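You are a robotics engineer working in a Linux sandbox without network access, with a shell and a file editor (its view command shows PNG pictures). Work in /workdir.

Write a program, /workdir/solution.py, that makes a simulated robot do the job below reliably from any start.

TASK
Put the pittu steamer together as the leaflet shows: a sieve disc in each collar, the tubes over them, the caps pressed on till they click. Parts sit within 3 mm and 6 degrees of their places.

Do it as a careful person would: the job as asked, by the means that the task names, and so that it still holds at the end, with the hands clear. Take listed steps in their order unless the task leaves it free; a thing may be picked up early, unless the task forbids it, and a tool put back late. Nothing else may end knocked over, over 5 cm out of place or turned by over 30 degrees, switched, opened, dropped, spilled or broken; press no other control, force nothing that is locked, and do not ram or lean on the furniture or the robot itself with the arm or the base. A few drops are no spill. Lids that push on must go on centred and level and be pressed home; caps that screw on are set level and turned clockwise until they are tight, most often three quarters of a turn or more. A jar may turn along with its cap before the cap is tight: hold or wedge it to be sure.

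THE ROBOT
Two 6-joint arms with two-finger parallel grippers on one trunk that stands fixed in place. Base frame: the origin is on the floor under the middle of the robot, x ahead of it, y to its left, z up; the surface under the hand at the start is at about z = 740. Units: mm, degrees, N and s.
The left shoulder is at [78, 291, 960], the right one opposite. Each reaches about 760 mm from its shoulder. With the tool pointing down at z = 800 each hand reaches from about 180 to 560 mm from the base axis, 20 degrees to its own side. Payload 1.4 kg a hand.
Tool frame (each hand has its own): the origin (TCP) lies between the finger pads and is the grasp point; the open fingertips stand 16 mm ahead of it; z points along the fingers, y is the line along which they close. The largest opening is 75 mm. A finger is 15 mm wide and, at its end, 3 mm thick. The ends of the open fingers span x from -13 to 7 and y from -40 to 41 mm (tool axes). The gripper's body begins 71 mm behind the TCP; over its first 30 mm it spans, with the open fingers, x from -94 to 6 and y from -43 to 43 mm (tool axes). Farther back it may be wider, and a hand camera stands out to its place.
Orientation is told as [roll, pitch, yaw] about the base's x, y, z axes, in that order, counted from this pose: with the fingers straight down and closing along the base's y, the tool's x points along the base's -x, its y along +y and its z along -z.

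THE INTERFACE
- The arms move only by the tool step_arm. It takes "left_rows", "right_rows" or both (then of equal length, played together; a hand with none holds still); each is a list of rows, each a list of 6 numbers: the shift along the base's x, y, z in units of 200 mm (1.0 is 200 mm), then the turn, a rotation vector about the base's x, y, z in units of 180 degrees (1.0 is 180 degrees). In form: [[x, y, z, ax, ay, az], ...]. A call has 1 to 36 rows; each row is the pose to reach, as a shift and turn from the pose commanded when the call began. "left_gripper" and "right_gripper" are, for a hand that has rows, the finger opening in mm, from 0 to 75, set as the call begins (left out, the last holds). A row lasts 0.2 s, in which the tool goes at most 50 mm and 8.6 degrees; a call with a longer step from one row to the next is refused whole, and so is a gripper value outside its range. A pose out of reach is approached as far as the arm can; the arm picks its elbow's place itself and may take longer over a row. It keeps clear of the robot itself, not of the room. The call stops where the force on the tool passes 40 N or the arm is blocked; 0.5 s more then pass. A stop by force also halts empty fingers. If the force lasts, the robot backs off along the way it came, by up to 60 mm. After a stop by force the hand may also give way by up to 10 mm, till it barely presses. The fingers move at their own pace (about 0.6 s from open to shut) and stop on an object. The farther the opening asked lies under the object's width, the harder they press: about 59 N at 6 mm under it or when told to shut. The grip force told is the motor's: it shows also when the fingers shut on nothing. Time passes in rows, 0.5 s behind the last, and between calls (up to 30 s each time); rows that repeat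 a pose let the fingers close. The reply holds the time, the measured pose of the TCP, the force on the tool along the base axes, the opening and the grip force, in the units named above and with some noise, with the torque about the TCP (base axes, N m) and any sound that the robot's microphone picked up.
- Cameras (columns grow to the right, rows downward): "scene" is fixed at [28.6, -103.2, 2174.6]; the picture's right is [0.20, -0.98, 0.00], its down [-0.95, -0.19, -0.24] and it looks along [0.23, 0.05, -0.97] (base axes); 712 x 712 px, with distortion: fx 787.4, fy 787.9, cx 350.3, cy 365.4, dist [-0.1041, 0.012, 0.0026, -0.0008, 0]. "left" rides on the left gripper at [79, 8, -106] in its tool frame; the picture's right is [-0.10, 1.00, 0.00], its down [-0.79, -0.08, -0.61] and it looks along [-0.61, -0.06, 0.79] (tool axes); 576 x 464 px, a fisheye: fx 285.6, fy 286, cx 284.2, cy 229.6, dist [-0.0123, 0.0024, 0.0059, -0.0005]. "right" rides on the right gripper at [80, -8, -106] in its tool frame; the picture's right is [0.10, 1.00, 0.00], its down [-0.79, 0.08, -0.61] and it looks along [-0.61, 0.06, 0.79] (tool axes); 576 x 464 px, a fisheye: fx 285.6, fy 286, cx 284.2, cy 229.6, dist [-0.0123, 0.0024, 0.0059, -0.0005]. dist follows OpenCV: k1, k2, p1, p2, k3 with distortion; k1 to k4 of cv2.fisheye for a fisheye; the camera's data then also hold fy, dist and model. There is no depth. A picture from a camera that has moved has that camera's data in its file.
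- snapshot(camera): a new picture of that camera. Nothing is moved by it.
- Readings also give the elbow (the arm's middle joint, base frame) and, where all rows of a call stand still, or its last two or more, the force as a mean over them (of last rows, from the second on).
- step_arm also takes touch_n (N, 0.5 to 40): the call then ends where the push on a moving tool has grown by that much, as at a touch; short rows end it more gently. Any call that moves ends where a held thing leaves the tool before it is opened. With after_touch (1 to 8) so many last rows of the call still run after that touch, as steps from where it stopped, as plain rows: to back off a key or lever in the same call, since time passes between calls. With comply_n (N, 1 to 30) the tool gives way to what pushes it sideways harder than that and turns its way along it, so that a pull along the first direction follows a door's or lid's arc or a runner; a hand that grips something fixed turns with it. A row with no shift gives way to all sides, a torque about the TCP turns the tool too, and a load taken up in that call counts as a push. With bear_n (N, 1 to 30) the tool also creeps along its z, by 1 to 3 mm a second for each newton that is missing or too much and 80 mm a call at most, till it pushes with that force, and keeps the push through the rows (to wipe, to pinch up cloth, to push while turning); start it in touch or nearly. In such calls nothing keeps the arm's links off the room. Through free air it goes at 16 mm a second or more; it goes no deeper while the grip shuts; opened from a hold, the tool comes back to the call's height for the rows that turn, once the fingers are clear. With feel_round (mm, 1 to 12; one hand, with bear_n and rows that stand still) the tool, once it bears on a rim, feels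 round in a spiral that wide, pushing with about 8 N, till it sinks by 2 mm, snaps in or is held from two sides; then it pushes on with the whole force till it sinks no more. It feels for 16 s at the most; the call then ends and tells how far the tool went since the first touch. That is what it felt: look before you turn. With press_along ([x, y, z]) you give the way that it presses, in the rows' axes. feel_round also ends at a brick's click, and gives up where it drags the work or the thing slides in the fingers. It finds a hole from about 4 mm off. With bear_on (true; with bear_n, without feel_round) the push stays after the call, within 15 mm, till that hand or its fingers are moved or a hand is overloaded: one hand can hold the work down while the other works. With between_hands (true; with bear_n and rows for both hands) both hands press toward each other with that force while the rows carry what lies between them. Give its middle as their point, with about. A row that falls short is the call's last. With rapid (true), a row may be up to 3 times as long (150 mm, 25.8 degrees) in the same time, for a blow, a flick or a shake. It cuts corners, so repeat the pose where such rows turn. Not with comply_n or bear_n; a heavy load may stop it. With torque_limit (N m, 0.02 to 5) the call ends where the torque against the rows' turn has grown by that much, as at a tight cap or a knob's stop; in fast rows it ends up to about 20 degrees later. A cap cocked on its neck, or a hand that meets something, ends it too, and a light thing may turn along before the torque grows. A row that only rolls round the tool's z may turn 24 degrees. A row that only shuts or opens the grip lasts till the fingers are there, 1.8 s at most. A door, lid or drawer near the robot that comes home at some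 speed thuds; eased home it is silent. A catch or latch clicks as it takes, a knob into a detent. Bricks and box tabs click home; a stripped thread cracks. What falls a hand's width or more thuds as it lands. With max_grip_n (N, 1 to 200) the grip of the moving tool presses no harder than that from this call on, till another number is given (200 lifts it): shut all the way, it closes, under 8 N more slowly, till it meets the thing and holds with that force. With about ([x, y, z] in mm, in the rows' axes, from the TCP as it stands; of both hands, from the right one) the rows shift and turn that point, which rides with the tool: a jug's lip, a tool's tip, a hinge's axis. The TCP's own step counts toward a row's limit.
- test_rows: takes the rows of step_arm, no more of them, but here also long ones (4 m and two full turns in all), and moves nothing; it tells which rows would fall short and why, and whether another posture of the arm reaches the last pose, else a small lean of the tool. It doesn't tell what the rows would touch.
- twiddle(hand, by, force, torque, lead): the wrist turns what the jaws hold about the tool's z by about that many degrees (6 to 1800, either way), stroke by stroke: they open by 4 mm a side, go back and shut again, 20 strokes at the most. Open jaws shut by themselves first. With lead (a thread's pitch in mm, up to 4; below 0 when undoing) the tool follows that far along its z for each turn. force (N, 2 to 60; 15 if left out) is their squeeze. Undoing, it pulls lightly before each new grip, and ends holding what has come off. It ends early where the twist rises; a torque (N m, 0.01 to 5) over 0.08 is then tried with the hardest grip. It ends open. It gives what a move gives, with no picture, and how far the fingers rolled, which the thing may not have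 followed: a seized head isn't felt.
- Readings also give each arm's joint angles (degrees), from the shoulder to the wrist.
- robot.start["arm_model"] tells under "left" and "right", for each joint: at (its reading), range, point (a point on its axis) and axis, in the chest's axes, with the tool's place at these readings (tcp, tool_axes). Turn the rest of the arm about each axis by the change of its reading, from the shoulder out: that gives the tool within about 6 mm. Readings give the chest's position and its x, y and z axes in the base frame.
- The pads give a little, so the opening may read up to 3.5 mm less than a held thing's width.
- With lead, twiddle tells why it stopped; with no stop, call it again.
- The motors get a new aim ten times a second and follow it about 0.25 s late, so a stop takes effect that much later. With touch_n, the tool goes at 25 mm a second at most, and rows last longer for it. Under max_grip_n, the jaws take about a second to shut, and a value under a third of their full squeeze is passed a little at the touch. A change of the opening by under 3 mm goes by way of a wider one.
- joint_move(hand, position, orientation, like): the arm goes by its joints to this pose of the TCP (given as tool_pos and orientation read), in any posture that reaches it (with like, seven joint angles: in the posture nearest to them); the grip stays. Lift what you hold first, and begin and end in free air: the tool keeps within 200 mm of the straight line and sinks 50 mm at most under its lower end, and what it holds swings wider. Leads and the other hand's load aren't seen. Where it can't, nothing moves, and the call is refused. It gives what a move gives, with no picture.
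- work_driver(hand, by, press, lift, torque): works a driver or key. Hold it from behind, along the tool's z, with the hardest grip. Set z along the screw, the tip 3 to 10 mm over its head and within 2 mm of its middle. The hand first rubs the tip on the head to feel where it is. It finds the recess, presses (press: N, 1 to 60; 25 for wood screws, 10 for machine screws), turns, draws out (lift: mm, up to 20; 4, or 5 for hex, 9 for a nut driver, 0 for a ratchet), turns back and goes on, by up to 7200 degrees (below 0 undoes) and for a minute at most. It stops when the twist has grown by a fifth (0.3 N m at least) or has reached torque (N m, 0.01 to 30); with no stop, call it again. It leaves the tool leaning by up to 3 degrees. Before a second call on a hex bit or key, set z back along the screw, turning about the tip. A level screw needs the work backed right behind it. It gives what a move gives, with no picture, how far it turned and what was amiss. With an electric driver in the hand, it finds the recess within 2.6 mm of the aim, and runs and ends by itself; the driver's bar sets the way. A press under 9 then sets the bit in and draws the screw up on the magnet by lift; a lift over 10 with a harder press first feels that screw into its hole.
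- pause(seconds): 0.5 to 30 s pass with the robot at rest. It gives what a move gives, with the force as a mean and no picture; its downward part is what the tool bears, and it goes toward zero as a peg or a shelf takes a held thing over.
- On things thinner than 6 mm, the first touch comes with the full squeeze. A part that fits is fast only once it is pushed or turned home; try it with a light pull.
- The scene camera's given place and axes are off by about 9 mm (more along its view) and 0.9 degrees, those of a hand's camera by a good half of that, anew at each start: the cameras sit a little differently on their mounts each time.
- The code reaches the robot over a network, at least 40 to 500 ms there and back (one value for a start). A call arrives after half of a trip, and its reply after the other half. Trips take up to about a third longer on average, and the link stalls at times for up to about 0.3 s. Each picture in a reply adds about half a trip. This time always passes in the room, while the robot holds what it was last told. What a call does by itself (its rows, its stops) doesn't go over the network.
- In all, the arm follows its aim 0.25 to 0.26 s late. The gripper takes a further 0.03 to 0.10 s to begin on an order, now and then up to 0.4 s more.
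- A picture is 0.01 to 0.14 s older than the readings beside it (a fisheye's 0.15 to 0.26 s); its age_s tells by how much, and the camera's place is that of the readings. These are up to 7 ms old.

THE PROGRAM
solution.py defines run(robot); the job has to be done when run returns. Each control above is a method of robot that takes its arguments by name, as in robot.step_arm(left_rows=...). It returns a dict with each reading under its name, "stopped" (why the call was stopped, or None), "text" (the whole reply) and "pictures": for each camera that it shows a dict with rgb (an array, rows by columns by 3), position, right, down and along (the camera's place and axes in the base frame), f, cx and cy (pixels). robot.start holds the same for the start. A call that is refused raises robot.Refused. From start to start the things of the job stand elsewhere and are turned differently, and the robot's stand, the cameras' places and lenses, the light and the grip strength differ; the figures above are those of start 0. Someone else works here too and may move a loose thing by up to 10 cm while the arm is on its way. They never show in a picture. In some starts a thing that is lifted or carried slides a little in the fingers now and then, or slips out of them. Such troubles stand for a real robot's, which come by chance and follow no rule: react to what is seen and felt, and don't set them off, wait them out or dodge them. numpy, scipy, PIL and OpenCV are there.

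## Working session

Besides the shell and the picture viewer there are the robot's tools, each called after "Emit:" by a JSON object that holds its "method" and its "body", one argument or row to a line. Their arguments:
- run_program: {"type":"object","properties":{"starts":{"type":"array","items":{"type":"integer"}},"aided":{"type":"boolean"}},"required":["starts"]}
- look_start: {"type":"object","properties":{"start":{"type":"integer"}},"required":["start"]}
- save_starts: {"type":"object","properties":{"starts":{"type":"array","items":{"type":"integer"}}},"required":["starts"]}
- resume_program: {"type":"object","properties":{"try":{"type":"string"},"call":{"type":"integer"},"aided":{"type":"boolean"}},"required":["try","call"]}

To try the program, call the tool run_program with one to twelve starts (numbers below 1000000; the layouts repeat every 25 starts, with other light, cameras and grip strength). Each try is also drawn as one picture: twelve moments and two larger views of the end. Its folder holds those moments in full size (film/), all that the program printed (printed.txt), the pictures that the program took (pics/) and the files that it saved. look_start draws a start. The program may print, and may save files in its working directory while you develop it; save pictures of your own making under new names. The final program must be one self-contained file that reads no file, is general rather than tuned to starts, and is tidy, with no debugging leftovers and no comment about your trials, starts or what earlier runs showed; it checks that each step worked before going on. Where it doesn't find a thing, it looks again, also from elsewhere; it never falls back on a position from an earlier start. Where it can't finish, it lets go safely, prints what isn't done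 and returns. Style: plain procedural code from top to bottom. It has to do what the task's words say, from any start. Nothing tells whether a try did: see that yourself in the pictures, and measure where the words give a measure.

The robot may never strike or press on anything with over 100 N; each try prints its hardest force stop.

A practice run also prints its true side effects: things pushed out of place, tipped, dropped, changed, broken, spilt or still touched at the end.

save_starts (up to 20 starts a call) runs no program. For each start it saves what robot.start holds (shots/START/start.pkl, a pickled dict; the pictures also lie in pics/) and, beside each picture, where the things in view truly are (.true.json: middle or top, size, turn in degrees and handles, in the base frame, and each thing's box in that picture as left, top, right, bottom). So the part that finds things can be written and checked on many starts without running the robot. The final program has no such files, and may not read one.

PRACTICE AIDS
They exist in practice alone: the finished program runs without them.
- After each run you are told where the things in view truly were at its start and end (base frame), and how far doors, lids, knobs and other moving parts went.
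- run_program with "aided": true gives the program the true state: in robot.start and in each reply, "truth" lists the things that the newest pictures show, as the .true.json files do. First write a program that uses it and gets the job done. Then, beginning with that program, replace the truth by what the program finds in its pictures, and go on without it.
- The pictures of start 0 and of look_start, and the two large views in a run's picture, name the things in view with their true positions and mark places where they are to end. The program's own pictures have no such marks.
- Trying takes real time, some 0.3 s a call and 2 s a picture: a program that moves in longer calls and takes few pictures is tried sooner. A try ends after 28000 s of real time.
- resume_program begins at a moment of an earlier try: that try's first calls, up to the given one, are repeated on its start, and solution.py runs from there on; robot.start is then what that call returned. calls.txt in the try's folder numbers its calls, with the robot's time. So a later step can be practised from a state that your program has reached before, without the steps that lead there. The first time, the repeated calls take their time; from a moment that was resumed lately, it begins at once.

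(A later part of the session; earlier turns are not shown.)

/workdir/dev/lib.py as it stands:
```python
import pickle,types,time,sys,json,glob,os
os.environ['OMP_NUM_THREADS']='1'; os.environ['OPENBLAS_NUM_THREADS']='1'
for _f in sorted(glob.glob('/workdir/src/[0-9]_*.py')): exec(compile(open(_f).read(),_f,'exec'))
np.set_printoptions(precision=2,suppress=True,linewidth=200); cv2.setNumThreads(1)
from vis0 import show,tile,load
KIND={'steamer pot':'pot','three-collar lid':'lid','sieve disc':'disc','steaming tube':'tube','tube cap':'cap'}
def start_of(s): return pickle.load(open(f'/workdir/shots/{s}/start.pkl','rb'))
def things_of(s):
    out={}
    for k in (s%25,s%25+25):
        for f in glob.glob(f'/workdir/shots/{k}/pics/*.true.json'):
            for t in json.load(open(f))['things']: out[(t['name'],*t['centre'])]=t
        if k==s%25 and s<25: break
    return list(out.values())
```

```bash
cd /workdir; cat src/7_handling* src/8_main* src/3_job* src/4_motion*
```

```text
# ---------------------------------------------------------------- picking and placing

SEARCH = np.vstack([np.zeros((2, 2)), 1.2 * circle(np.radians(144 * np.arange(5)))[:, :2],
                    2.4 * circle(np.radians(160 * np.arange(9)))[:, :2]])
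SHOULDER = np.eye(6)[1]
EMPTY = 2.0


def travel(job, arm, pose, opening=None):
    """Takes the tool to pose by a clear way. Returns whether it got there."""
    goal = joints_for(arm, pose)
    way = None if goal is None else route(job, arm, goal, max(arm["opening"], opening or 0))
    return way is not None and not glide(job, arm, way, opening=opening)


def slide(job, arm, poses, speed=15.0, free=True):
    """Moves the tool in straight lines through poses, as far as they are in reach. Returns whether all went well."""
    postures = [true_joints(arm)]
    for start, end in zip([tool_pose(arm), *poses], poses):
        step = step_between(start, end)
        shares = np.linspace(0, 1, int(norm(step[:3]) / 12) + 2)[1:]
        postures += [joints_for(arm, nudge(start, step * share)) for share in shares]
    return not glide(job, arm, [joints for joints in postures if joints is not None], speed, free=free)


def take_hold(job, plan):
    """Notes that the part now rides in the fingers, which have drawn it to their middle."""
    arm, part = plan["arm"], plan["part"]
    pose = inv(tool_pose(arm)) @ part["pose"]
    pose[1, 3] = -plan["grip"]["at"][1]
    part.update(pose=pose, arm=arm, seat=None, done=False)
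    arm.update(held=part, plan=plan)
    forget(job, part, slack_of(part, 1.5))


def put_in_seat(job, part, seat):
    """Notes that the held part now stands in seat or lies on the table, and ties its estimate to what bears it."""
    parent, pose, effect = seat[0], part_pose(part), part_effect(job, part)
    if part["arm"]["plan"]["tip"] < FALLEN:
        pose = shift(*((*pose[:2, 3], TABLE) if parent is None else seat_place(seat))) @ turn(2, yaw_of(pose))
    part["arm"]["held"] = None
    part.update(pose=pose, arm=None, seat=parent and seat, done=parent is not None, trust=1)
    tie = np.eye(len(job["spread"]))
    if parent is None:
        tie[states(part)] = effect * np.array([[1], [1], [0], [0], [0], [0]])
    else:
        tie[states(part)] = lever(parent["pose"][:3, 3], pose[:3, 3]) @ part_effect(job, parent)
    job["spread"] = tie @ job["spread"] @ tie.T
    job["spread"][states(part), states(part)] += slack_of(part, 1.0 if parent else 2.0) + np.eye(6) * 1e-3


def still_held(job, arm, beside=()):
    """Checks that the fingers are not empty, and looks for their part and those beside. Returns the picture or None."""
    if arm["held"] is not None and arm["opening"] < EMPTY:
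        log("  LOST from the hand", arm["held"]["kind"], arm["opening"])  #dev
        give_up(arm["held"])
    return arm["held"] and observe(job, arm["hand"], [arm["held"], *beside])


def pick(job, plan):
    """Grips the part and lifts it. Returns whether it is in the hand."""
    arm, part, grip, grasp = plan["arm"], plan["part"], plan["grip"], plan["grasp"]
    back = shift(0, 0, -grip["back"])
    if not travel(job, arm, part["pose"] @ grasp @ back, grip["open"]):
        return False
    part["trust"], expected = 0, part["pose"][:3, 3]
    shot = observe(job, arm["hand"], [part])
    if not part["found"] or norm(part["pose"][:3, 3] - expected) > 18:
        discover(job, shot)
        return False
    if slide(job, arm, [part["pose"] @ grasp @ back, part["pose"] @ grasp]):
        part["trust"] = 1
        observe(job, arm["hand"], [part])
        joints = joints_for(arm, part["pose"] @ grasp)
        if (part["found"] is not False or "tips" in grip) and joints is not None:
            settle(job, arm, joints, UP * grip["ahead"], 1.3)
            set_jaws(job, arm, 0)
    log("  gripped", arm["opening"], step_between(part["pose"] @ grasp, tool_pose(arm)))  #dev
    if arm["opening"] < EMPTY or abs(arm["opening"] - grip["width"]) > 3.5:
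        set_jaws(job, arm, grip["open"])
        slide(job, arm, [tool_pose(arm) @ back])
        return False
    take_hold(job, plan)
    slide(job, arm, [shift(0, 0, LIFT) @ tool_pose(arm)])
    return bool(still_held(job, arm))


def tool_over(arm, place, yaw):
    """The tool pose that has the held part over this place, as it is to be let go."""
    return tool_at(arm["plan"]["release"] @ present_hold(arm), shift(*place), yaw)


def height_over(part, seat):
    """How far the held part is from being all the way down."""
    return part_pose(part)[2, 3] - part["arm"]["plan"]["release"][2, 3] - seat_place(seat)[2]


def landing(arm, joints, goal):
    """Brings the held part to the height of goal by the shoulder alone.

    Returns that posture, the shift that is then left to goal, and the shift that a degree of each joint makes.
    """
    for _ in range(3):
        foot = (tool_pose(arm, joints) @ arm["held"]["pose"])[:3, 3]
        moves = jacobian(arm["hand"], links(arm["hand"], true_base(arm), joints), foot)[:3]
        joints = joints + SHOULDER * (goal[2] - foot[2]) / moves[2, 1]
    return joints, goal - foot, moves


def line_up(job, arm, goal, yaw):
    """Hovers the held part where the shoulder alone lowers it upright onto goal; the wrist makes the fine steps."""
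    part, entry = arm["held"], joints_for(arm, tool_over(arm, goal, yaw))
    if entry is None:
        return False
    hover = landing(arm, entry, goal + UP * 8)[0]
    for attempt in range(14):
        now = true_joints(arm)
        landed, off, moves = landing(arm, now, goal)
        trim = np.zeros(6)
        trim[[1, 3, 4]] = np.linalg.solve(moves[:, [1, 3, 4]], off)
        tilt, trimmed_tilt = (tilt_of(tool_pose(arm, joints) @ part["pose"]) for joints in (landed, landed + trim))
        gap, within = part_pose(part)[2, 3] - goal[2], 0.55 + 0.03 * attempt
        log("  line", attempt, off[:2], "gap", round(gap, 1), "tilt", round(tilt, 2), round(trimmed_tilt, 2), level=2)  #dev
        if 2 < gap < 15 and norm(off[:2]) < within and tilt < 1.2:
            break
        if 3 < gap < 15 and trimmed_tilt < 0.9 + 0.02 * attempt:
            joints = now + trim * (1 - SHOULDER) * (abs(trim) * norm(moves[:2], axis=0) > 0.6 * within)
        else:
            joints = np.where(abs(hover - now) > (0.08, 0.3, 0.15, 0.1, 0.1, 0.3), hover, now)
        if glide(job, arm, [joints]):
            return False
    return True


def bear_down(job, arm, force):
    """Bears straight down on the held part with this force (N)."""
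    frames = links(arm["hand"], nominal_base(arm["hand"]), arm["read"])
    middle = carry(frames[-1], UP * arm["plan"]["grip"]["ahead"])
    command = at_ease(arm) + torques(arm["hand"], frames, middle, force) / STIFFNESS
    send(job, arm, [*np.linspace(arm["command"], command, 4)[1:], command, command])


def press_home(job, arm, seat):
    """Lowers the held part all the way and presses on it, on a cap till it clicks. Returns whether it is home."""
    part = arm["held"]
    slide(job, arm, [shift(0, 0, -height_over(part, seat) - 3) @ tool_pose(arm)], 5, free=False)
    needs_click = part["kind"] == "cap" and seat[0] is not None
    for force in (6, 10, 14, 19, 25) if needs_click else (5, 9):
        bear_down(job, arm, force)
        log("  pushed", force, part_pose(part)[:3, 3] - seat_place(seat), job["clicked"])  #dev
        home = job["clicked"] if needs_click else height_over(part, seat) < 2.8
        if home:
            break
    bear_down(job, arm, 2)
    return home


def find_seat(job, arm, seat, yaw):
    """Lowers the held part onto the rim of its seat, a little aside each time, till it goes in and all the way home."""
    part = arm["held"]
    depth = STEPS[part["kind"]]["depth"]
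    if not slide(job, arm, [tool_over(arm, seat_place(seat) + UP * (depth + 10), yaw)], 12):
        return False
    for offset in SEARCH:
        if not still_held(job, arm, [seat[0]]) or False in (part["found"], seat[0]["found"]):
            return False
        goal = seat_place(seat) + (*offset, depth)
        if not line_up(job, arm, goal, yaw):
            return False
        if glide(job, arm, [landing(arm, true_joints(arm), goal - UP * 10)[0]], 4, free=False):
            return False
        log("  tapped", offset, part_pose(part)[:3, 3] - seat_place(seat))  #dev
        if height_over(part, seat) > depth - 2.0:
            glide(job, arm, [landing(arm, true_joints(arm), goal + UP * 9)[0]], 6, free=False)
        elif press_home(job, arm, seat):
            return True
        else:
            slide(job, arm, [shift(0, 0, depth + 9 - height_over(part, seat)) @ tool_pose(arm)], 6, free=False)
    return False


def sits_right(job, shot, part):
    """Checks in the picture that the part is in its seat; where not, its estimate becomes what the picture shows."""
    part["done"] = False
    fit = locate(job, shot, part, 2.0)
    log("  sits", part["kind"], step_between(part["pose"], fit["pose"]) if fit else fit, level=1 if fit is not None else 4)  #dev
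    if fit:
        off = step_between(part["pose"], fit["pose"])
        off = np.maximum(abs(off) - 1.5 * np.sqrt(np.diag(fit["noise"])), 0) * np.sign(off)
        if norm(off[:2]) > 2.5 or off[2] > 2.2 or norm(off[3:5]) > STEPS[part["kind"]]["askew"]:
            part["pose"] = fit["pose"]
            job["spread"][states(part), states(part)] += slack_of(part, 0.7)
            return False
    if fit is False and part["kind"] == "disc":
        give_up(part)
    part["done"] = fit is not False
    return part["done"]


def arrive(job, plan):
    """Brings the held part over its seat. Returns whether both are seen, and under a tube the disc is in place."""
    arm, part, seat = plan["arm"], plan["part"], plan["seat"]
    there = travel(job, arm, tool_over(arm, seat_place(seat) + UP * height_of_arrival(part, seat), plan["yaw"]))
    if not there and arm["opening"] > EMPTY:
        job["barred"].append(seat_place(seat))
    parents = stack_of(seat[0])[:1]
    for parent in parents:
        parent["trust"] = 0
    shot = still_held(job, arm, parents)
    if not (there and shot):
        return False
    look_again(job, arm, [part, *parents])
    if any(each["found"] is False or each["pose"] is None for each in [part, *parents] if parents):
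        return False
    return all(sits_right(job, shot, disc) for disc in seated(job, "disc")
               if part["kind"] == "tube" and norm(seat_place(disc["seat"]) - seat_place(seat)) < 20)


def set_down(job, plan):
    """Takes the held part from over its seat to where it is let go. Returns whether it got there."""
    arm, seat, tipped = plan["arm"], plan["seat"], 0 < plan["tip"] < FALLEN
    if seat[0] is not None:
        return find_seat(job, arm, seat, plan["yaw"])
    slide(job, arm, [tool_over(arm, seat_place(seat) + UP * (0 if tipped else 8), plan["yaw"])], 12)
    if not tipped:
        press_home(job, arm, seat)
    return True


def deliver(job, plan):
    """Sets the held part in its seat and lets go. Returns whether it sits there."""
    arm, part, seat = plan["arm"], plan["part"], plan["seat"]
    parent, job["clicked"] = seat[0], False
    if not arrive(job, plan):
        return False
    if not set_down(job, plan):
        slide(job, arm, [shift(0, 0, LIFT) @ tool_pose(arm)])
        still_held(job, arm)
        return False
    put_in_seat(job, part, seat)
    set_jaws(job, arm, plan["grip"]["open"])
    slide(job, arm, [tool_pose(arm) @ shift(0, 0, -plan["grip"]["back"])])
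    part["moves"] += 1
    shot = observe(job, arm["hand"], [parent or part])
    if parent is None:
        return part["found"] is not False
    return job["clicked"] or part["moves"] > 6 or sits_right(job, shot, part)


# ---------------------------------------------------------------- the job

def park(job):
    """Draws the arms back, out of the scene camera's view of the table."""
    for arm in job["arms"].values():
        if abs(arm["read"] - REST).max() > 10:
            travel(job, arm, tool_pose(arm, REST + arm["error"][JOINTS]))


def sought(job):
    """The missing parts that are still worth a search, and the steamer's lid if it was not seen where it belongs."""
    return ([part for part in missing(job) if len(part["hunts"]) < 4]
            + [lid for lid in seated(job, "lid") if lid["trust"] < 0])


def search(job, shots, thorough):
    """Looks round from the empty hands while something is sought, and at last hunts for it in all the pictures."""
    for hand, arm in job["arms"].items():
        for view in VIEWS:
            for rise in (0, 40, 80) if (thorough or sought(job)) and arm["held"] is None else ():
                pose = shift(0, 0, rise) @ view_pose(hand, view)
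                joints = joints_for(arm, pose)
                roomy = joints is not None and clearance(job, arm, joints[None], 75)[0] > ROOMY
                if roomy and travel(job, arm, pose, 75):
                    shots += [look_over(job, camera) for camera in [hand] + ["scene"] * (view is VIEWS[2])]
                    break
        park(job)
    for part in sought(job):
        if part["pose"] is None:
            hunt(job, shots, part, FALLS[part["kind"]])


def take_stock(job, thorough):
    """Clears the view, checks where everything stands, and looks for what is missing."""
    park(job)
    shot = look_over(job, "scene")
    for disc in seated(job, "disc"):
        if all(gap_beside(tube, disc["pose"][:2, 3], 0) > 0 for tube in known(job, "tube")):
            sits_right(job, shot, disc)
    search(job, [shot], thorough)


def assemble(job):
    """Seats the parts in the leaflet's order, one move at a time.

    Where there is no move to make it looks round again, and then goes closer to the map's clutter, which is drawn wide.
    """
    idle = 0
    for _ in range(60):
        take_stock(job, idle == 1)
        if next_kind(job) is None or idle > 3:
            return
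        job["leeway"] = 9.0 * max(idle - 1, 0)
        plan = plan_next(job) if known(job, "pot") else NO_PLAN
        log_plan(plan)  #dev
        idle = idle + 1 if plan is NO_PLAN else 0
        if idle:
            continue
        arm, part = plan["arm"], plan["part"]
        if not ((arm["held"] is part or pick(job, plan)) and deliver(job, plan)):
            log("FAILED", part["kind"])  #dev
            part["failed"].append((arm["hand"], plan["lean"]))
            if len(part["failed"]) % 3 == 2 and part["arm"] is None and part["seat"] is None:
                give_up(part)


def empty_hands(job):
    """Sets down whatever is still held and draws the arms back."""
    for arm in job["arms"].values():
        for _ in range(3):
            plan = NO_PLAN if arm["held"] is None else plan_aside(job, arm["held"])
            if plan is not NO_PLAN:
                deliver(job, plan)
    park(job)


def run(robot):
    job = begin(robot)
    survey(job)
    dump_map(job)  #dev
    assemble(job)
    empty_hands(job)
    undone = [part["kind"] for part in job["parts"][1:] if not part["done"]]
    print("Not in place: " + ", ".join(undone) if undone else "The steamer is put together.")


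# ---------------------------------------------------------------- the state of the job

def known(job, kind=None):
    return [part for part in job["parts"] if part["pose"] is not None and kind in (None, part["kind"])]


def seated(job, kind=None):
    return [part for part in known(job, kind) if part["done"]]


def loose(job, kind=None):
    return [part for part in known(job, kind) if not part["done"]]


def missing(job, kind=None):
    return [part for part in job["parts"] if part["pose"] is None and kind in (None, part["kind"])]


def next_kind(job):
    """The kind of part whose turn it is, or None when all are seated."""
    return next((part["kind"] for part in job["parts"][1:] if not part["done"]), None)


def astray(part):
    """Whether the part has fallen over or lies on another."""
    return part["seat"] is None and part["arm"] is None and part["pose"][2, 3] > TABLE + 12


def stack_of(part):
    """The part and all that it sits on."""
    return [] if part is None else [part] + stack_of(part["seat"] and part["seat"][0])


def give_up(part):
    """Notes that it is not known any more where the part is."""
    if part["arm"] is not None:
        part["arm"]["held"] = None
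    part.update(pose=None, arm=None, seat=None, done=False)


def read_pose(reply, hand):
    pose = shift(*reply[hand + "_tool_pos"])
    pose[:3, :3] = Rotation.from_euler("xyz", reply[hand + "_orientation"], degrees=True).as_matrix()
    return pose @ DOWN


def note(job, reply):
    """Takes over the readings of a reply."""
    job["clicked"] |= "snap" in str(reply.get("heard"))
    for hand, arm in job["arms"].items():
        read = solve_joints(hand, nominal_base(hand), read_pose(reply, hand))
        listed = np.delete(reply[hand + "_joint angles"], 2)
        read = listed if read is None or abs(read - listed).max() > 0.5 else read
        moved = np.where(abs(read - arm["read"]) > 0.06, read - arm["read"], 0)
        arm["play"] = np.clip(arm["play"] - moved / np.maximum(arm["error"][BACKLASH], 0.05), -1, 1)
        arm["read"], arm["opening"] = read, float(reply[hand + "_gripper_width"])
        kept = np.exp(-(norm(moved) + 0.3) / 25)
        stray = arm["slot"] + np.arange(arm["size"])[STRAY]
        weight = 0 if arm["held"] is None else SHAPES[arm["held"]["kind"]]["weight"]
        arm["error"][STRAY] *= kept
        job["spread"][stray, :] *= kept
        job["spread"][:, stray] *= kept
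        job["spread"][stray, stray] += (1 - kept**2) * (ARM_SPREAD[STRAY] * (1.3 + weight / 2)) ** 2
    return reply


def begin(robot):
    """The job's state at the start: nothing found yet, nothing calibrated."""
    start = robot.start
    kinds = ["pot", "lid"] + ["disc"] * 3 + ["tube"] * 3 + ["cap"] * 3
    parts = [dict(kind=kind, slot=66 + 6 * i, size=6, pose=None, arm=None, seat=None, done=False,
                  moves=0, hunts=[], failed=[]) for i, kind in enumerate(kinds)]
    job = dict(robot=robot, parts=parts, arms={}, random=np.random.default_rng(1), wood={}, clicked=False,
               clutter=np.zeros(AREA_CELLS, bool), inside=np.full(AREA_CELLS, np.inf), leeway=0.0,
               ignored=[], barred=[],
               scene=dict(slot=60, size=6, error=np.zeros(6), pose=read_camera(start["pictures"]["scene"])),
               spread=np.diag(np.r_[ARM_SPREAD, ARM_SPREAD, 8, 8, 12, 0.8, 0.8, 0.8, np.zeros(6 * len(kinds))] ** 2))
    for i, hand in enumerate(SIDE):
        read = np.delete(start[hand + "_joint angles"], 2)
        job["arms"][hand] = dict(hand=hand, slot=30 * i, size=30, error=ARM_MEAN.copy(), read=read, held=None,
                                 play=np.zeros(6), command=read, friction=FRICTION.copy(), droop=DROOP.copy(),
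                                 mount=inv(read_pose(start, hand)) @ read_camera(start["pictures"][hand]))
        wrist_pitch, base_x = 30 * i + 3, 30 * i + 6
        tie = np.eye(len(job["spread"]))
        tie[base_x, wrist_pitch] = 4.2
        job["spread"] = tie @ job["spread"] @ tie.T
    note(job, start)
    return job


# ---------------------------------------------------------------- moving the soft joints
# A joint moves only once its command leads it by its friction (in degrees). The commands allow for that and
# for the load, and each free move refines the figures.

STIFFNESS = np.array([1.4, 1.4, 1.4, 0.175, 0.175, 0.175])
FRICTION = np.array([0.48, 0.68, 0.62, 1.0, 1.0, 0.85])
FRICTION_PER_LOAD = 0.15
DROOP = np.array([0.0, -0.1, 0.0, 0.0, 0.0, 0.0])
LINK_WEIGHTS = ((1, (0, 0, 140), 12.0), (2, (130, 0, 50), 10.0), (3, (0, 0, -50), 5.0),
                (6, GRIPPER_MIDDLE, GRIPPER_WEIGHT))
ROW_UNITS = np.array([200.0] * 3 + [180.0] * 3)


def motor_pose(hand, joints):
    """The tool pose as the robot reckons it from these joint angles."""
    return links(hand, nominal_base(hand), joints)[-1]


def friction_at(arm, joints):
    """How far each joint's command must lead it at this posture."""
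    frames = links(arm["hand"], nominal_base(arm["hand"]), joints)
    borne = sum(torques(arm["hand"], frames, carry(frames[link], middle), weight) * (np.arange(6) <= link)
                for link, middle, weight in LINK_WEIGHTS)
    return arm["friction"] + FRICTION_PER_LOAD * abs(borne + load_torques(arm, joints)) / STIFFNESS


def at_ease(arm):
    """The command that leaves every joint in the middle of its friction."""
    return arm["read"] + arm["droop"] - load_torques(arm, arm["read"]) / STIFFNESS


def take_command(job, arm, joints):
    """Sets the command outright, where it is not known any more."""
    pose = motor_pose(arm["hand"], joints)
    angles = Rotation.from_matrix((pose @ DOWN)[:3, :3]).as_euler("xyz", degrees=True)
    arm["command"] = joints
    try:
        note(job, job["robot"].joint_move(hand=arm["hand"], position=pose[:3, 3].tolist(), orientation=angles.tolist(),
                                          like=np.insert(joints, 2, 0.0).tolist()))
    except job["robot"].Refused as refusal:
        print("A move by the joints was refused:", refusal)


def send(job, arm, commands, opening=None):
    """Plays joint commands, one a row. Returns why the arm was stopped, or None."""
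    hand, rows, last = arm["hand"], [], arm["command"]
    for command in commands:
        step = step_between(motor_pose(hand, last), motor_pose(hand, command))
        count = int(max(norm(step[:3]) / 45, norm(step[3:]) / 7.7)) + 1
        rows += list(np.linspace(last, command, count + 1)[1:])
        last = command
    for first in range(0, len(rows), 36):
        origin, batch = motor_pose(hand, arm["command"]), rows[first:first + 36]
        order = {hand + "_rows": [(step_between(origin, motor_pose(hand, row)) / ROW_UNITS).tolist() for row in batch]}
        if opening is not None:
            order[hand + "_gripper"] = float(opening)
        try:
            reply = note(job, job["robot"].step_arm(**order))
        except job["robot"].Refused as refusal:
            print("A move was refused:", refusal)
            return "refused"
        arm["command"] = batch[-1]
        if reply["stopped"]:
            log("STOPPED", reply["stopped"], reply["text"][:300])  #dev
            take_command(job, arm, at_ease(arm))
            return reply["stopped"]
    return None


def set_jaws(job, arm, opening):
    return send(job, arm, [at_ease(arm)] * 4, opening)


def glide(job, arm, waypoints, speed=40.0, opening=None, free=True):
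    """Moves smoothly through true joint angles at up to speed mm a row. Returns why it was stopped, or None."""
    corners = np.vstack([true_joints(arm), waypoints])
    legs = np.abs(np.diff(corners, axis=0))
    lengths = np.r_[0, np.cumsum(np.maximum(norm(legs[:, :3] * (8, 8, 6), axis=1), legs[:, 3:].max(1) * 6) + 1e-6)]
    share = np.linspace(0, 1, int(1.5 * lengths[-1] / speed + np.sqrt(lengths[-1]) / 5) + 3)[1:]
    reached = lengths[-1] * share**2 * (3 - 2 * share)
    push, last, commands = np.zeros(6), corners[0], []
    for joints in np.array([np.interp(reached, lengths, column) for column in corners.T]).T:
        push, last = np.clip(push + (joints - last) / 0.08, -1, 1), joints
        play = ((1 - abs(push)) * arm["play"] - push) * arm["error"][BACKLASH]
        motors = joints - joint_error(arm, joints - arm["error"][JOINTS]) - play
        lead = push * friction_at(arm, motors)
        commands.append(motors + lead + arm["droop"] - load_torques(arm, motors) / STIFFNESS)
    stopped = send(job, arm, commands + commands[-1:] * 3 + [commands[-1] - lead], opening)
    miss = arm["read"] - motors
    log("  glide", arm["hand"][0], len(commands), "push", push.round(1), "miss", miss, level=2)  #dev
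    if free and not stopped:
        if abs(miss).max() > 4:
            take_command(job, arm, at_ease(arm))
            return "held back"
        miss = np.clip(miss, -0.6, 0.6) * (abs(push) == 1)
        arm["droop"] -= 0.15 * miss
        arm["friction"] = np.clip(arm["friction"] - 0.15 * miss * push, 0.5 * FRICTION, 1.7 * FRICTION)
    return stopped


def settle(job, arm, joints, point, within, tries=5):
    """Corrects the posture till a point that rides with the tool is within so many mm of its aim, seen from above.

    The last millimetres are left to the wrist, whose steps are the finest.
    """
    wanted = tool_pose(arm, joints)
    for attempt in range(tries + 1):
        now = true_joints(arm)
        pose = tool_pose(arm)
        off, swing = carry(wanted, point) - carry(pose, point), norm(step_between(pose, wanted)[3:])
        log("  settle", attempt, off, round(swing, 2), level=2)  #dev
        if norm(off[:2]) < within and abs(off[2]) < 1.5 * within + 0.5 and swing < 1.6:
            return True
        if attempt == tries:
            break
        moves = jacobian(arm["hand"], links(arm["hand"], true_base(arm), now), carry(pose, point))[:3, 3:5]
        trim = np.linalg.lstsq(moves[:2], off[:2], rcond=None)[0]
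        by_wrist = norm(trim) < 1.0 and abs(off[2] - moves[2] @ trim) < 1.5 * within + 0.3 and swing < 1.0
        goal = now + np.r_[0, 0, 0, trim, 0] if by_wrist else joints
        if glide(job, arm, [np.where(abs(goal - now) > 0.08, goal, now)]):
            break
    return False
```

View /workdir/runs/024_start620/map.png

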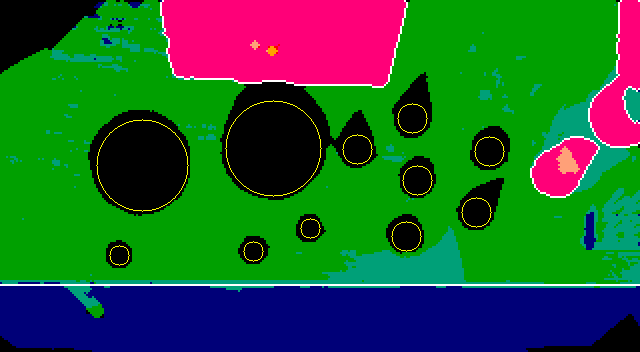

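```bash
cd /workdir; ls runs/024_start620 runs/024_start620/film runs/024_start620/pics | head -120
```

```text
runs/024_start620:
calls.txt
dev.txt
film
film.png
log.pkl
map.png
maps.npz
o008.jpg
o010.jpg
o012.jpg
o013.jpg
o015.jpg
o018.jpg
o020.jpg
o022.jpg
o023.jpg
o025.jpg
o027.jpg
o029.jpg
o031.jpg
o034.jpg
o037.jpg
o045.jpg
o047.jpg
o049.jpg
o051.jpg
o054.jpg
o056.jpg
o063.jpg
o065.jpg
o067.jpg
o069.jpg
o072.jpg
o074.jpg
o076.jpg
o086.jpg
o089.jpg
o091.jpg
o093.jpg
o103.jpg
o106.jpg
o108.jpg
o114.jpg
o116.jpg
o118.jpg
o127.jpg
o129.jpg
o131.jpg
o133.jpg
o137.jpg
o139.jpg
o141.jpg
o153.jpg
o155.jpg
o157.jpg
o159.jpg
o161.jpg
o162.jpg
o164.jpg
o167.jpg
o169.jpg
o171.jpg
o172.jpg
o174.jpg
o177.jpg
o179.jpg
o184.jpg
o186.jpg
o194.jpg
o196.jpg
o198.jpg
o200.jpg
o202.jpg
o203.jpg
o205.jpg
o208.jpg
o210.jpg
o212.jpg
o213.jpg
o215.jpg
o218.jpg
o220.jpg
o223.jpg
o226.jpg
o233.jpg
o236.jpg
o238.jpg
o240.jpg
o242.jpg
o244.jpg
o246.jpg
o247.jpg
o249.jpg
o252.jpg
o254.jpg
o256.jpg
o257.jpg
o259.jpg
o263.jpg
o270.jpg
o273.jpg
o275.jpg
o286.jpg
o289.jpg
o296.jpg
o298.jpg
o300.jpg
o302.jpg
o303.jpg
o305.jpg
o308.jpg
o310.jpg
o312.jpg
o313.jpg
o315.jpg
o318.jpg
o320.jpg
o326.jpg
o329.jpg
```

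```bash
cd /workdir; ls runs/024_start620/pics | head -20; ls runs/024_start620/film; cat dev/st.py; cat dev/sv.py; grep -n "dump_map" -A22 dev/*.py | head -60; grep -n "AREA\|^CELL" src/*.py | head
```

```text
000_left.json
000_left.png
000_right.json
000_right.png
000_scene.json
000_scene.png
004_left.json
004_left.png
005_right.json
005_right.png
006_scene.json
006_scene.png
009_left.json
009_left.png
012_left.json
012_left.png
015_left.json
015_left.png
016_scene.json
016_scene.png
00_0s.png
01_76s.png
02_134s.png
03_267s.png
04_490s.png
05_709s.png
06_837s.png
07_1045s.png
08_1292s.png
09_1490s.png
10_1555s.png
11_1604s.png
import lib
from lib import *
from PIL import Image
VERB=[0]; np.set_printoptions(precision=2,suppress=True,linewidth=220)
def log(*a,level=1):
    if level<=VERB[0]: print(*a)
lib.log=log; lib.report=lambda *a: None
def states_of(run):
    d=f'/workdir/runs/{run}'
    if os.path.exists(d+'/states.pks'):
        files=sorted([f for f in glob.glob(d+'/pics/*.png') if not os.path.basename(f).startswith('000')],key=lambda f:int(os.path.basename(f).split('_')[0]))
        maps=dict(np.load(d+'/maps.npz'))
        with open(d+'/states.pks','rb') as f:
            while True:
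                try: s=pickle.load(f)
                except EOFError: return
                s['run']=run; s['file']=files[s['n']]; s['job'].update(maps); yield s
    for s in pickle.load(open(f'/workdir/runs/{run}/states.pkl','rb')):
        s['run']=run; yield s
def shot_of(s):
    rgb=np.array(Image.open(s['file']).convert('RGB'))
    shot=prepare(s['job'],s['camera'],dict(s['picture'],rgb=rgb)); shot['rgb']=rgb
    return shot
def rectified(shot,pose,z,half=28,res=0.2):
    line=np.arange(-half,half,res); X,Y=np.meshgrid(line,line[::-1])
    eye=carry(inv(pose),shot['pose'][:3,3]); T=pose@turn(2,np.degrees(np.arctan2(eye[1],eye[0]))+90)
    im=sample(shot['rgb'].astype(np.float32),pixels(shot,carry(T,np.dstack([X,Y,X*0+z]).reshape(-1,3)).reshape(*X.shape,3)),cv2.INTER_CUBIC)
    return np.clip(im[:,:,::-1]*240/np.percentile(im,99),0,255).astype(np.uint8)
def mosaic(ims,nc,name):
    h=max(i.shape[0] for i in ims); w=max(i.shape[1] for i in ims); nr=(len(ims)+nc-1)//nc
    M=np.zeros((nr*h,nc*w,3),np.uint8)
    for k,i in enumerate(ims): M[k//nc*h:k//nc*h+i.shape[0],k%nc*w:k%nc*w+i.shape[1]]=i
    cv2.imwrite(name,M)
"""Replays the survey of recorded runs with the present source and compares what it finds with the truth."""
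import lib
from lib import *
from PIL import Image
OUT=[]
def log(*a,level=1):
    if str(a[0]).strip() in ('hunted','GIVENUP'): OUT.append(' '.join(str(x) for x in a))
lib.log=log; lib.report=lambda *a: None
class Fake:
    class Refused(Exception): pass
    def __init__(s,run):
        d=f'/workdir/runs/{run}'; s.L=pickle.load(open(d+'/log.pkl','rb')); s.start=pickle.load(open(d+'/start.pkl','rb')); s.i=0
        for c,p in s.start['pictures'].items(): p['rgb']=np.array(Image.open(f'{d}/pics/000_{c}.png').convert('RGB'))
        files=sorted([f for f in glob.glob(d+'/pics/*.png') if not os.path.basename(f).startswith('000')],key=lambda f:int(os.path.basename(f).split('_')[0]))
        s.files=dict(zip([i for i,e in enumerate(s.L) if e[0]=='snapshot'],files)); s.truth={}
    def snapshot(s,camera):
        while s.L[s.i][0]!='snapshot': s.i+=1
        r=s.L[s.i][2]; pic=dict(r['pictures'][camera],rgb=np.array(Image.open(s.files[s.i]).convert('RGB'))); s.i+=1
        for t in r.get('truth') or []:
            if t['name'] in KIND: s.truth[(t['name'],round(t['centre'][0]/10),round(t['centre'][1]/10))]=t
        return dict(pictures={camera:pic})
    def move(s,**k):
        if s.L[s.i][0]!='snapshot': s.i+=1
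        return s.L[s.i-1][2]
    step_arm=joint_move=pause=move
def one(run):
    OUT.clear(); t0=time.time(); r=Fake(run); job=begin(r)
    try: survey(job)
    except Exception as e:
        import traceback; print(run,traceback.format_exc()[-600:]); return []
    T=list(r.truth.values()); d=lambda k,p: min([norm(p[:2,3]-t['centre'][:2]) for t in T if KIND[t['name']]==k]+[999])
    print(run,'missing',[p['kind'] for p in missing(job)],'wrong',[(p['kind'],p['pose'][:2,3].round()) for p in known(job) if d(p['kind'],p['pose'])>20],OUT,f'{time.time()-t0:.0f}s',flush=True)
    return [(run,c,k,d(k,p)<32,sc,p[:2,3]) for c,k,p,sc in job['cands']]
if __name__=='__main__':
    from multiprocessing import Pool
    runs=[os.path.basename(d) for a in sys.argv[1:] for d in sorted(glob.glob(f'/workdir/runs/{a}*')) if os.path.exists(d+'/start.pkl')]
    C=sum(Pool(2).map(one,runs,1),[]); pickle.dump(C,open('/tmp/cands.pkl','wb'))
    for k in SURE:
        print(k,'true',np.percentile([c[4] for c in C if c[2]==k and c[3]],(2,10,25,50,90)),'false',[(c[0][2:].replace('start',''),c[1][0],round(float(c[4]),2),*c[5].astype(int).tolist()) for c in sorted(C,key=lambda c:-c[4]) if c[2]==k and not c[3]][:6])
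dev/devhead.py:38:def dump_map(job):
dev/devhead.py-39-    wood, other, clutter = job["dbg"]
dev/devhead.py-40-    np.savez_compressed("maps.npz", room=job["room"], floor=job["floor"], inside=job["inside"], clutter=job["clutter"])
dev/devhead.py-41-    im = np.dstack([other * 120, wood * 160, clutter * 255]).astype(np.uint8); im[(job["floor"] > 0) & (job["floor"] < 4.1)] = 255
dev/devhead.py-42-    im = cv2.resize(im, None, fx=2, fy=2, interpolation=cv2.INTER_NEAREST)
dev/devhead.py-43-    for p in known(job):
dev/devhead.py-44-        c = (part_pose(p)[:2, 3] - AREA_CORNER) / CELL * 2
dev/devhead.py-45-        cv2.circle(im, (int(c[1]), int(c[0])), int(SHAPES[p["kind"]]["radius"] / 2), (0, 255, 255), 1)
dev/devhead.py-46-    cv2.imwrite("map.png", im[::-1, ::-1])
dev/devhead.py-47-def err_of(part):
dev/devhead.py-48-    T = [t for t in (_LOG["rec"].truth or []) if _NAMES.get(t["name"]) == part["kind"]]
dev/devhead.py-49-    if not T or part["pose"] is None: return ""
dev/devhead.py-50-    m = carry(part_pose(part), UP * SHAPES[part["kind"]]["height"] / 2)
dev/devhead.py-51-    t = min(T, key=lambda t: norm(m - t["centre"]))
dev/devhead.py-52-    return " (%.0f %.0f %.0f t%d)" % (*(m - t["centre"]), t["tilt"])
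dev/devhead.py-53-def report(job, shot, first):
dev/devhead.py-54-    out = []
dev/devhead.py-55-    for p in [*first] + [p for p in known(job) if p not in first and p.get("seen") is False]:
dev/devhead.py-56-        if p["pose"] is None: out.append(p["kind"] + " gone"); continue
dev/devhead.py-57-        if p.get("seen") is None: out.append(p["kind"] + " ?"); continue
dev/devhead.py-58-        out.append(f"{p['kind']}{'*' if p['arm'] else ''}{'' if p['seen'] else ' MISSED'} q{p['quality']:.2f} s{p.get('surprise', 0):.0f}" + (f" t{tilt_of(part_pose(p)):.1f}" if p['arm'] else "") + err_of(p))
dev/devhead.py-59-    log("  look", shot["camera"][0], " | ".join(out))
dev/devhead.py-60-    overlay(job, shot)
--
dev/x2.py:42:    job = begin(robot); survey(job); dump_map(job)
dev/x2.py-43-    for kind, parent in (("lid", "pot"), ("disc", "lid"), ("tube", "lid"), ("cap", "tube")):
dev/x2.py-44-        for n in range(1 if kind == "lid" else 2):
dev/x2.py-45-            seats = [(p, np.array([0, 0, SEAT_Z[kind]]) + c) for p in known(job, parent) if parent == "pot" or p["seat"] for c in (COLLARS if parent == "lid" else [np.zeros(3)])]
dev/x2.py-46-            seats = [s for s in seats if not any(p["seat"] and norm(seat_pose(p["seat"])[:3, 3] - seat_pose(s)[:3, 3]) < 5 for p in known(job, kind))]
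dev/x2.py-47-            plans = [plan_move(job, p, [(s, 0) for s in seats]) for p in known(job, kind) if not p["seat"]]
dev/x2.py-48-            plan = min(plans, key=lambda p: p["cost"])
dev/x2.py-49-            log("PLAN", kind, {k: (round(v, 1) if k not in ("arm", "part", "seat") else v["hand"] if k == "arm" else None) for k, v in plan.items()})
dev/x2.py-50-            if plan["cost"] == np.inf: return
dev/x2.py-51-            for arm in job["arms"].values():
dev/x2.py-52-                if arm is not plan["arm"] and abs(true_joints(arm) - REST).max() > 5: travel(job, arm, tool_pose(arm, REST))
dev/x2.py-53-            if not pick(job, plan): log("pick failed"); return
dev/x2.py-54-            if not place(job, plan): log("place failed"); return
dev/x2.py-55-    travel(job, plan["arm"], tool_pose(plan["arm"], REST))
--
dev/x4.py:80:    job = begin(robot); survey(job); dump_map(job)
dev/x4.py-81-    for kind, parent in (("lid", "pot"), ("disc", "lid"), ("tube", "lid"), ("cap", "tube")):
dev/x4.py-82-        for n in range(1 if kind == "lid" else 3):
dev/x4.py-83-            seats = [(p, np.array([0, 0, SEAT_Z[kind]]) + c) for p in known(job, parent) if parent == "pot" or p["seat"] for c in (COLLARS if parent == "lid" else [np.zeros(3)])]
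dev/x4.py-84-            seats = [s for s in seats if not any(p["seat"] and norm(seat_pose(p["seat"])[:3, 3] - seat_pose(s)[:3, 3]) < 5 for p in known(job, kind))]
dev/x4.py-85-            far = lambda s: -0.3 * norm(seat_pose(s)[:2, 3] - (60, -300)) * (kind in ("tube", "cap"))
dev/x4.py-86-            plans = [plan_move(job, p, [(s, far(s)) for s in seats]) for p in known(job, kind) if not p["seat"]]
dev/x4.py-87-            plan = min(plans, key=lambda p: p["cost"])
dev/x4.py-88-            log("PLAN", kind, {k: (round(v, 1) if k not in ("arm", "part", "seat") else v["hand"] if k == "arm" else None) for k, v in plan.items()})
dev/x4.py-89-            if plan["cost"] == np.inf: return
dev/x4.py-90-            for arm in job["arms"].values():
dev/x4.py-91-                if arm is not plan["arm"] and abs(true_joints(arm) - REST).max() > 5: travel(job, arm, tool_pose(arm, REST))
dev/x4.py-92-            if not pick(job, plan): log("pick failed"); return
dev/x4.py-93-            if not place(job, plan): log("place failed"); return
dev/x4.py-94-    travel(job, plan["arm"], tool_pose(plan["arm"], REST))
src/2_vision.py:409:CELL = 4.0
src/2_vision.py:411:AREA_CORNER = np.array([190.0, -670.0])
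src/2_vision.py:412:AREA_CELLS = (11 * TILE, 20 * TILE)
src/2_vision.py:417:    return np.moveaxis(np.indices(AREA_CELLS), 0, -1) * CELL + AREA_CORNER
src/2_vision.py:425:    places, scores, counts = cell_places(), np.zeros(AREA_CELLS), np.zeros(AREA_CELLS)
src/2_vision.py:427:    for i in range(0, AREA_CELLS[0], TILE):
src/2_vision.py:428:        for j in range(0, AREA_CELLS[1], TILE):
src/3_job.py:76:               clutter=np.zeros(AREA_CELLS, bool), inside=np.full(AREA_CELLS, np.inf), leeway=0.0,
src/5_planner.py:14:    cells = np.clip(np.round((points[..., :2] - AREA_CORNER) / CELL).astype(int), 0, np.array(AREA_CELLS) - 1)
src/6_survey.py:129:    on_pot = sum((gap_beside(pot, cell_places(), 0) < 5 for pot in known(job, "pot")), np.zeros(AREA_CELLS)) > 0
```

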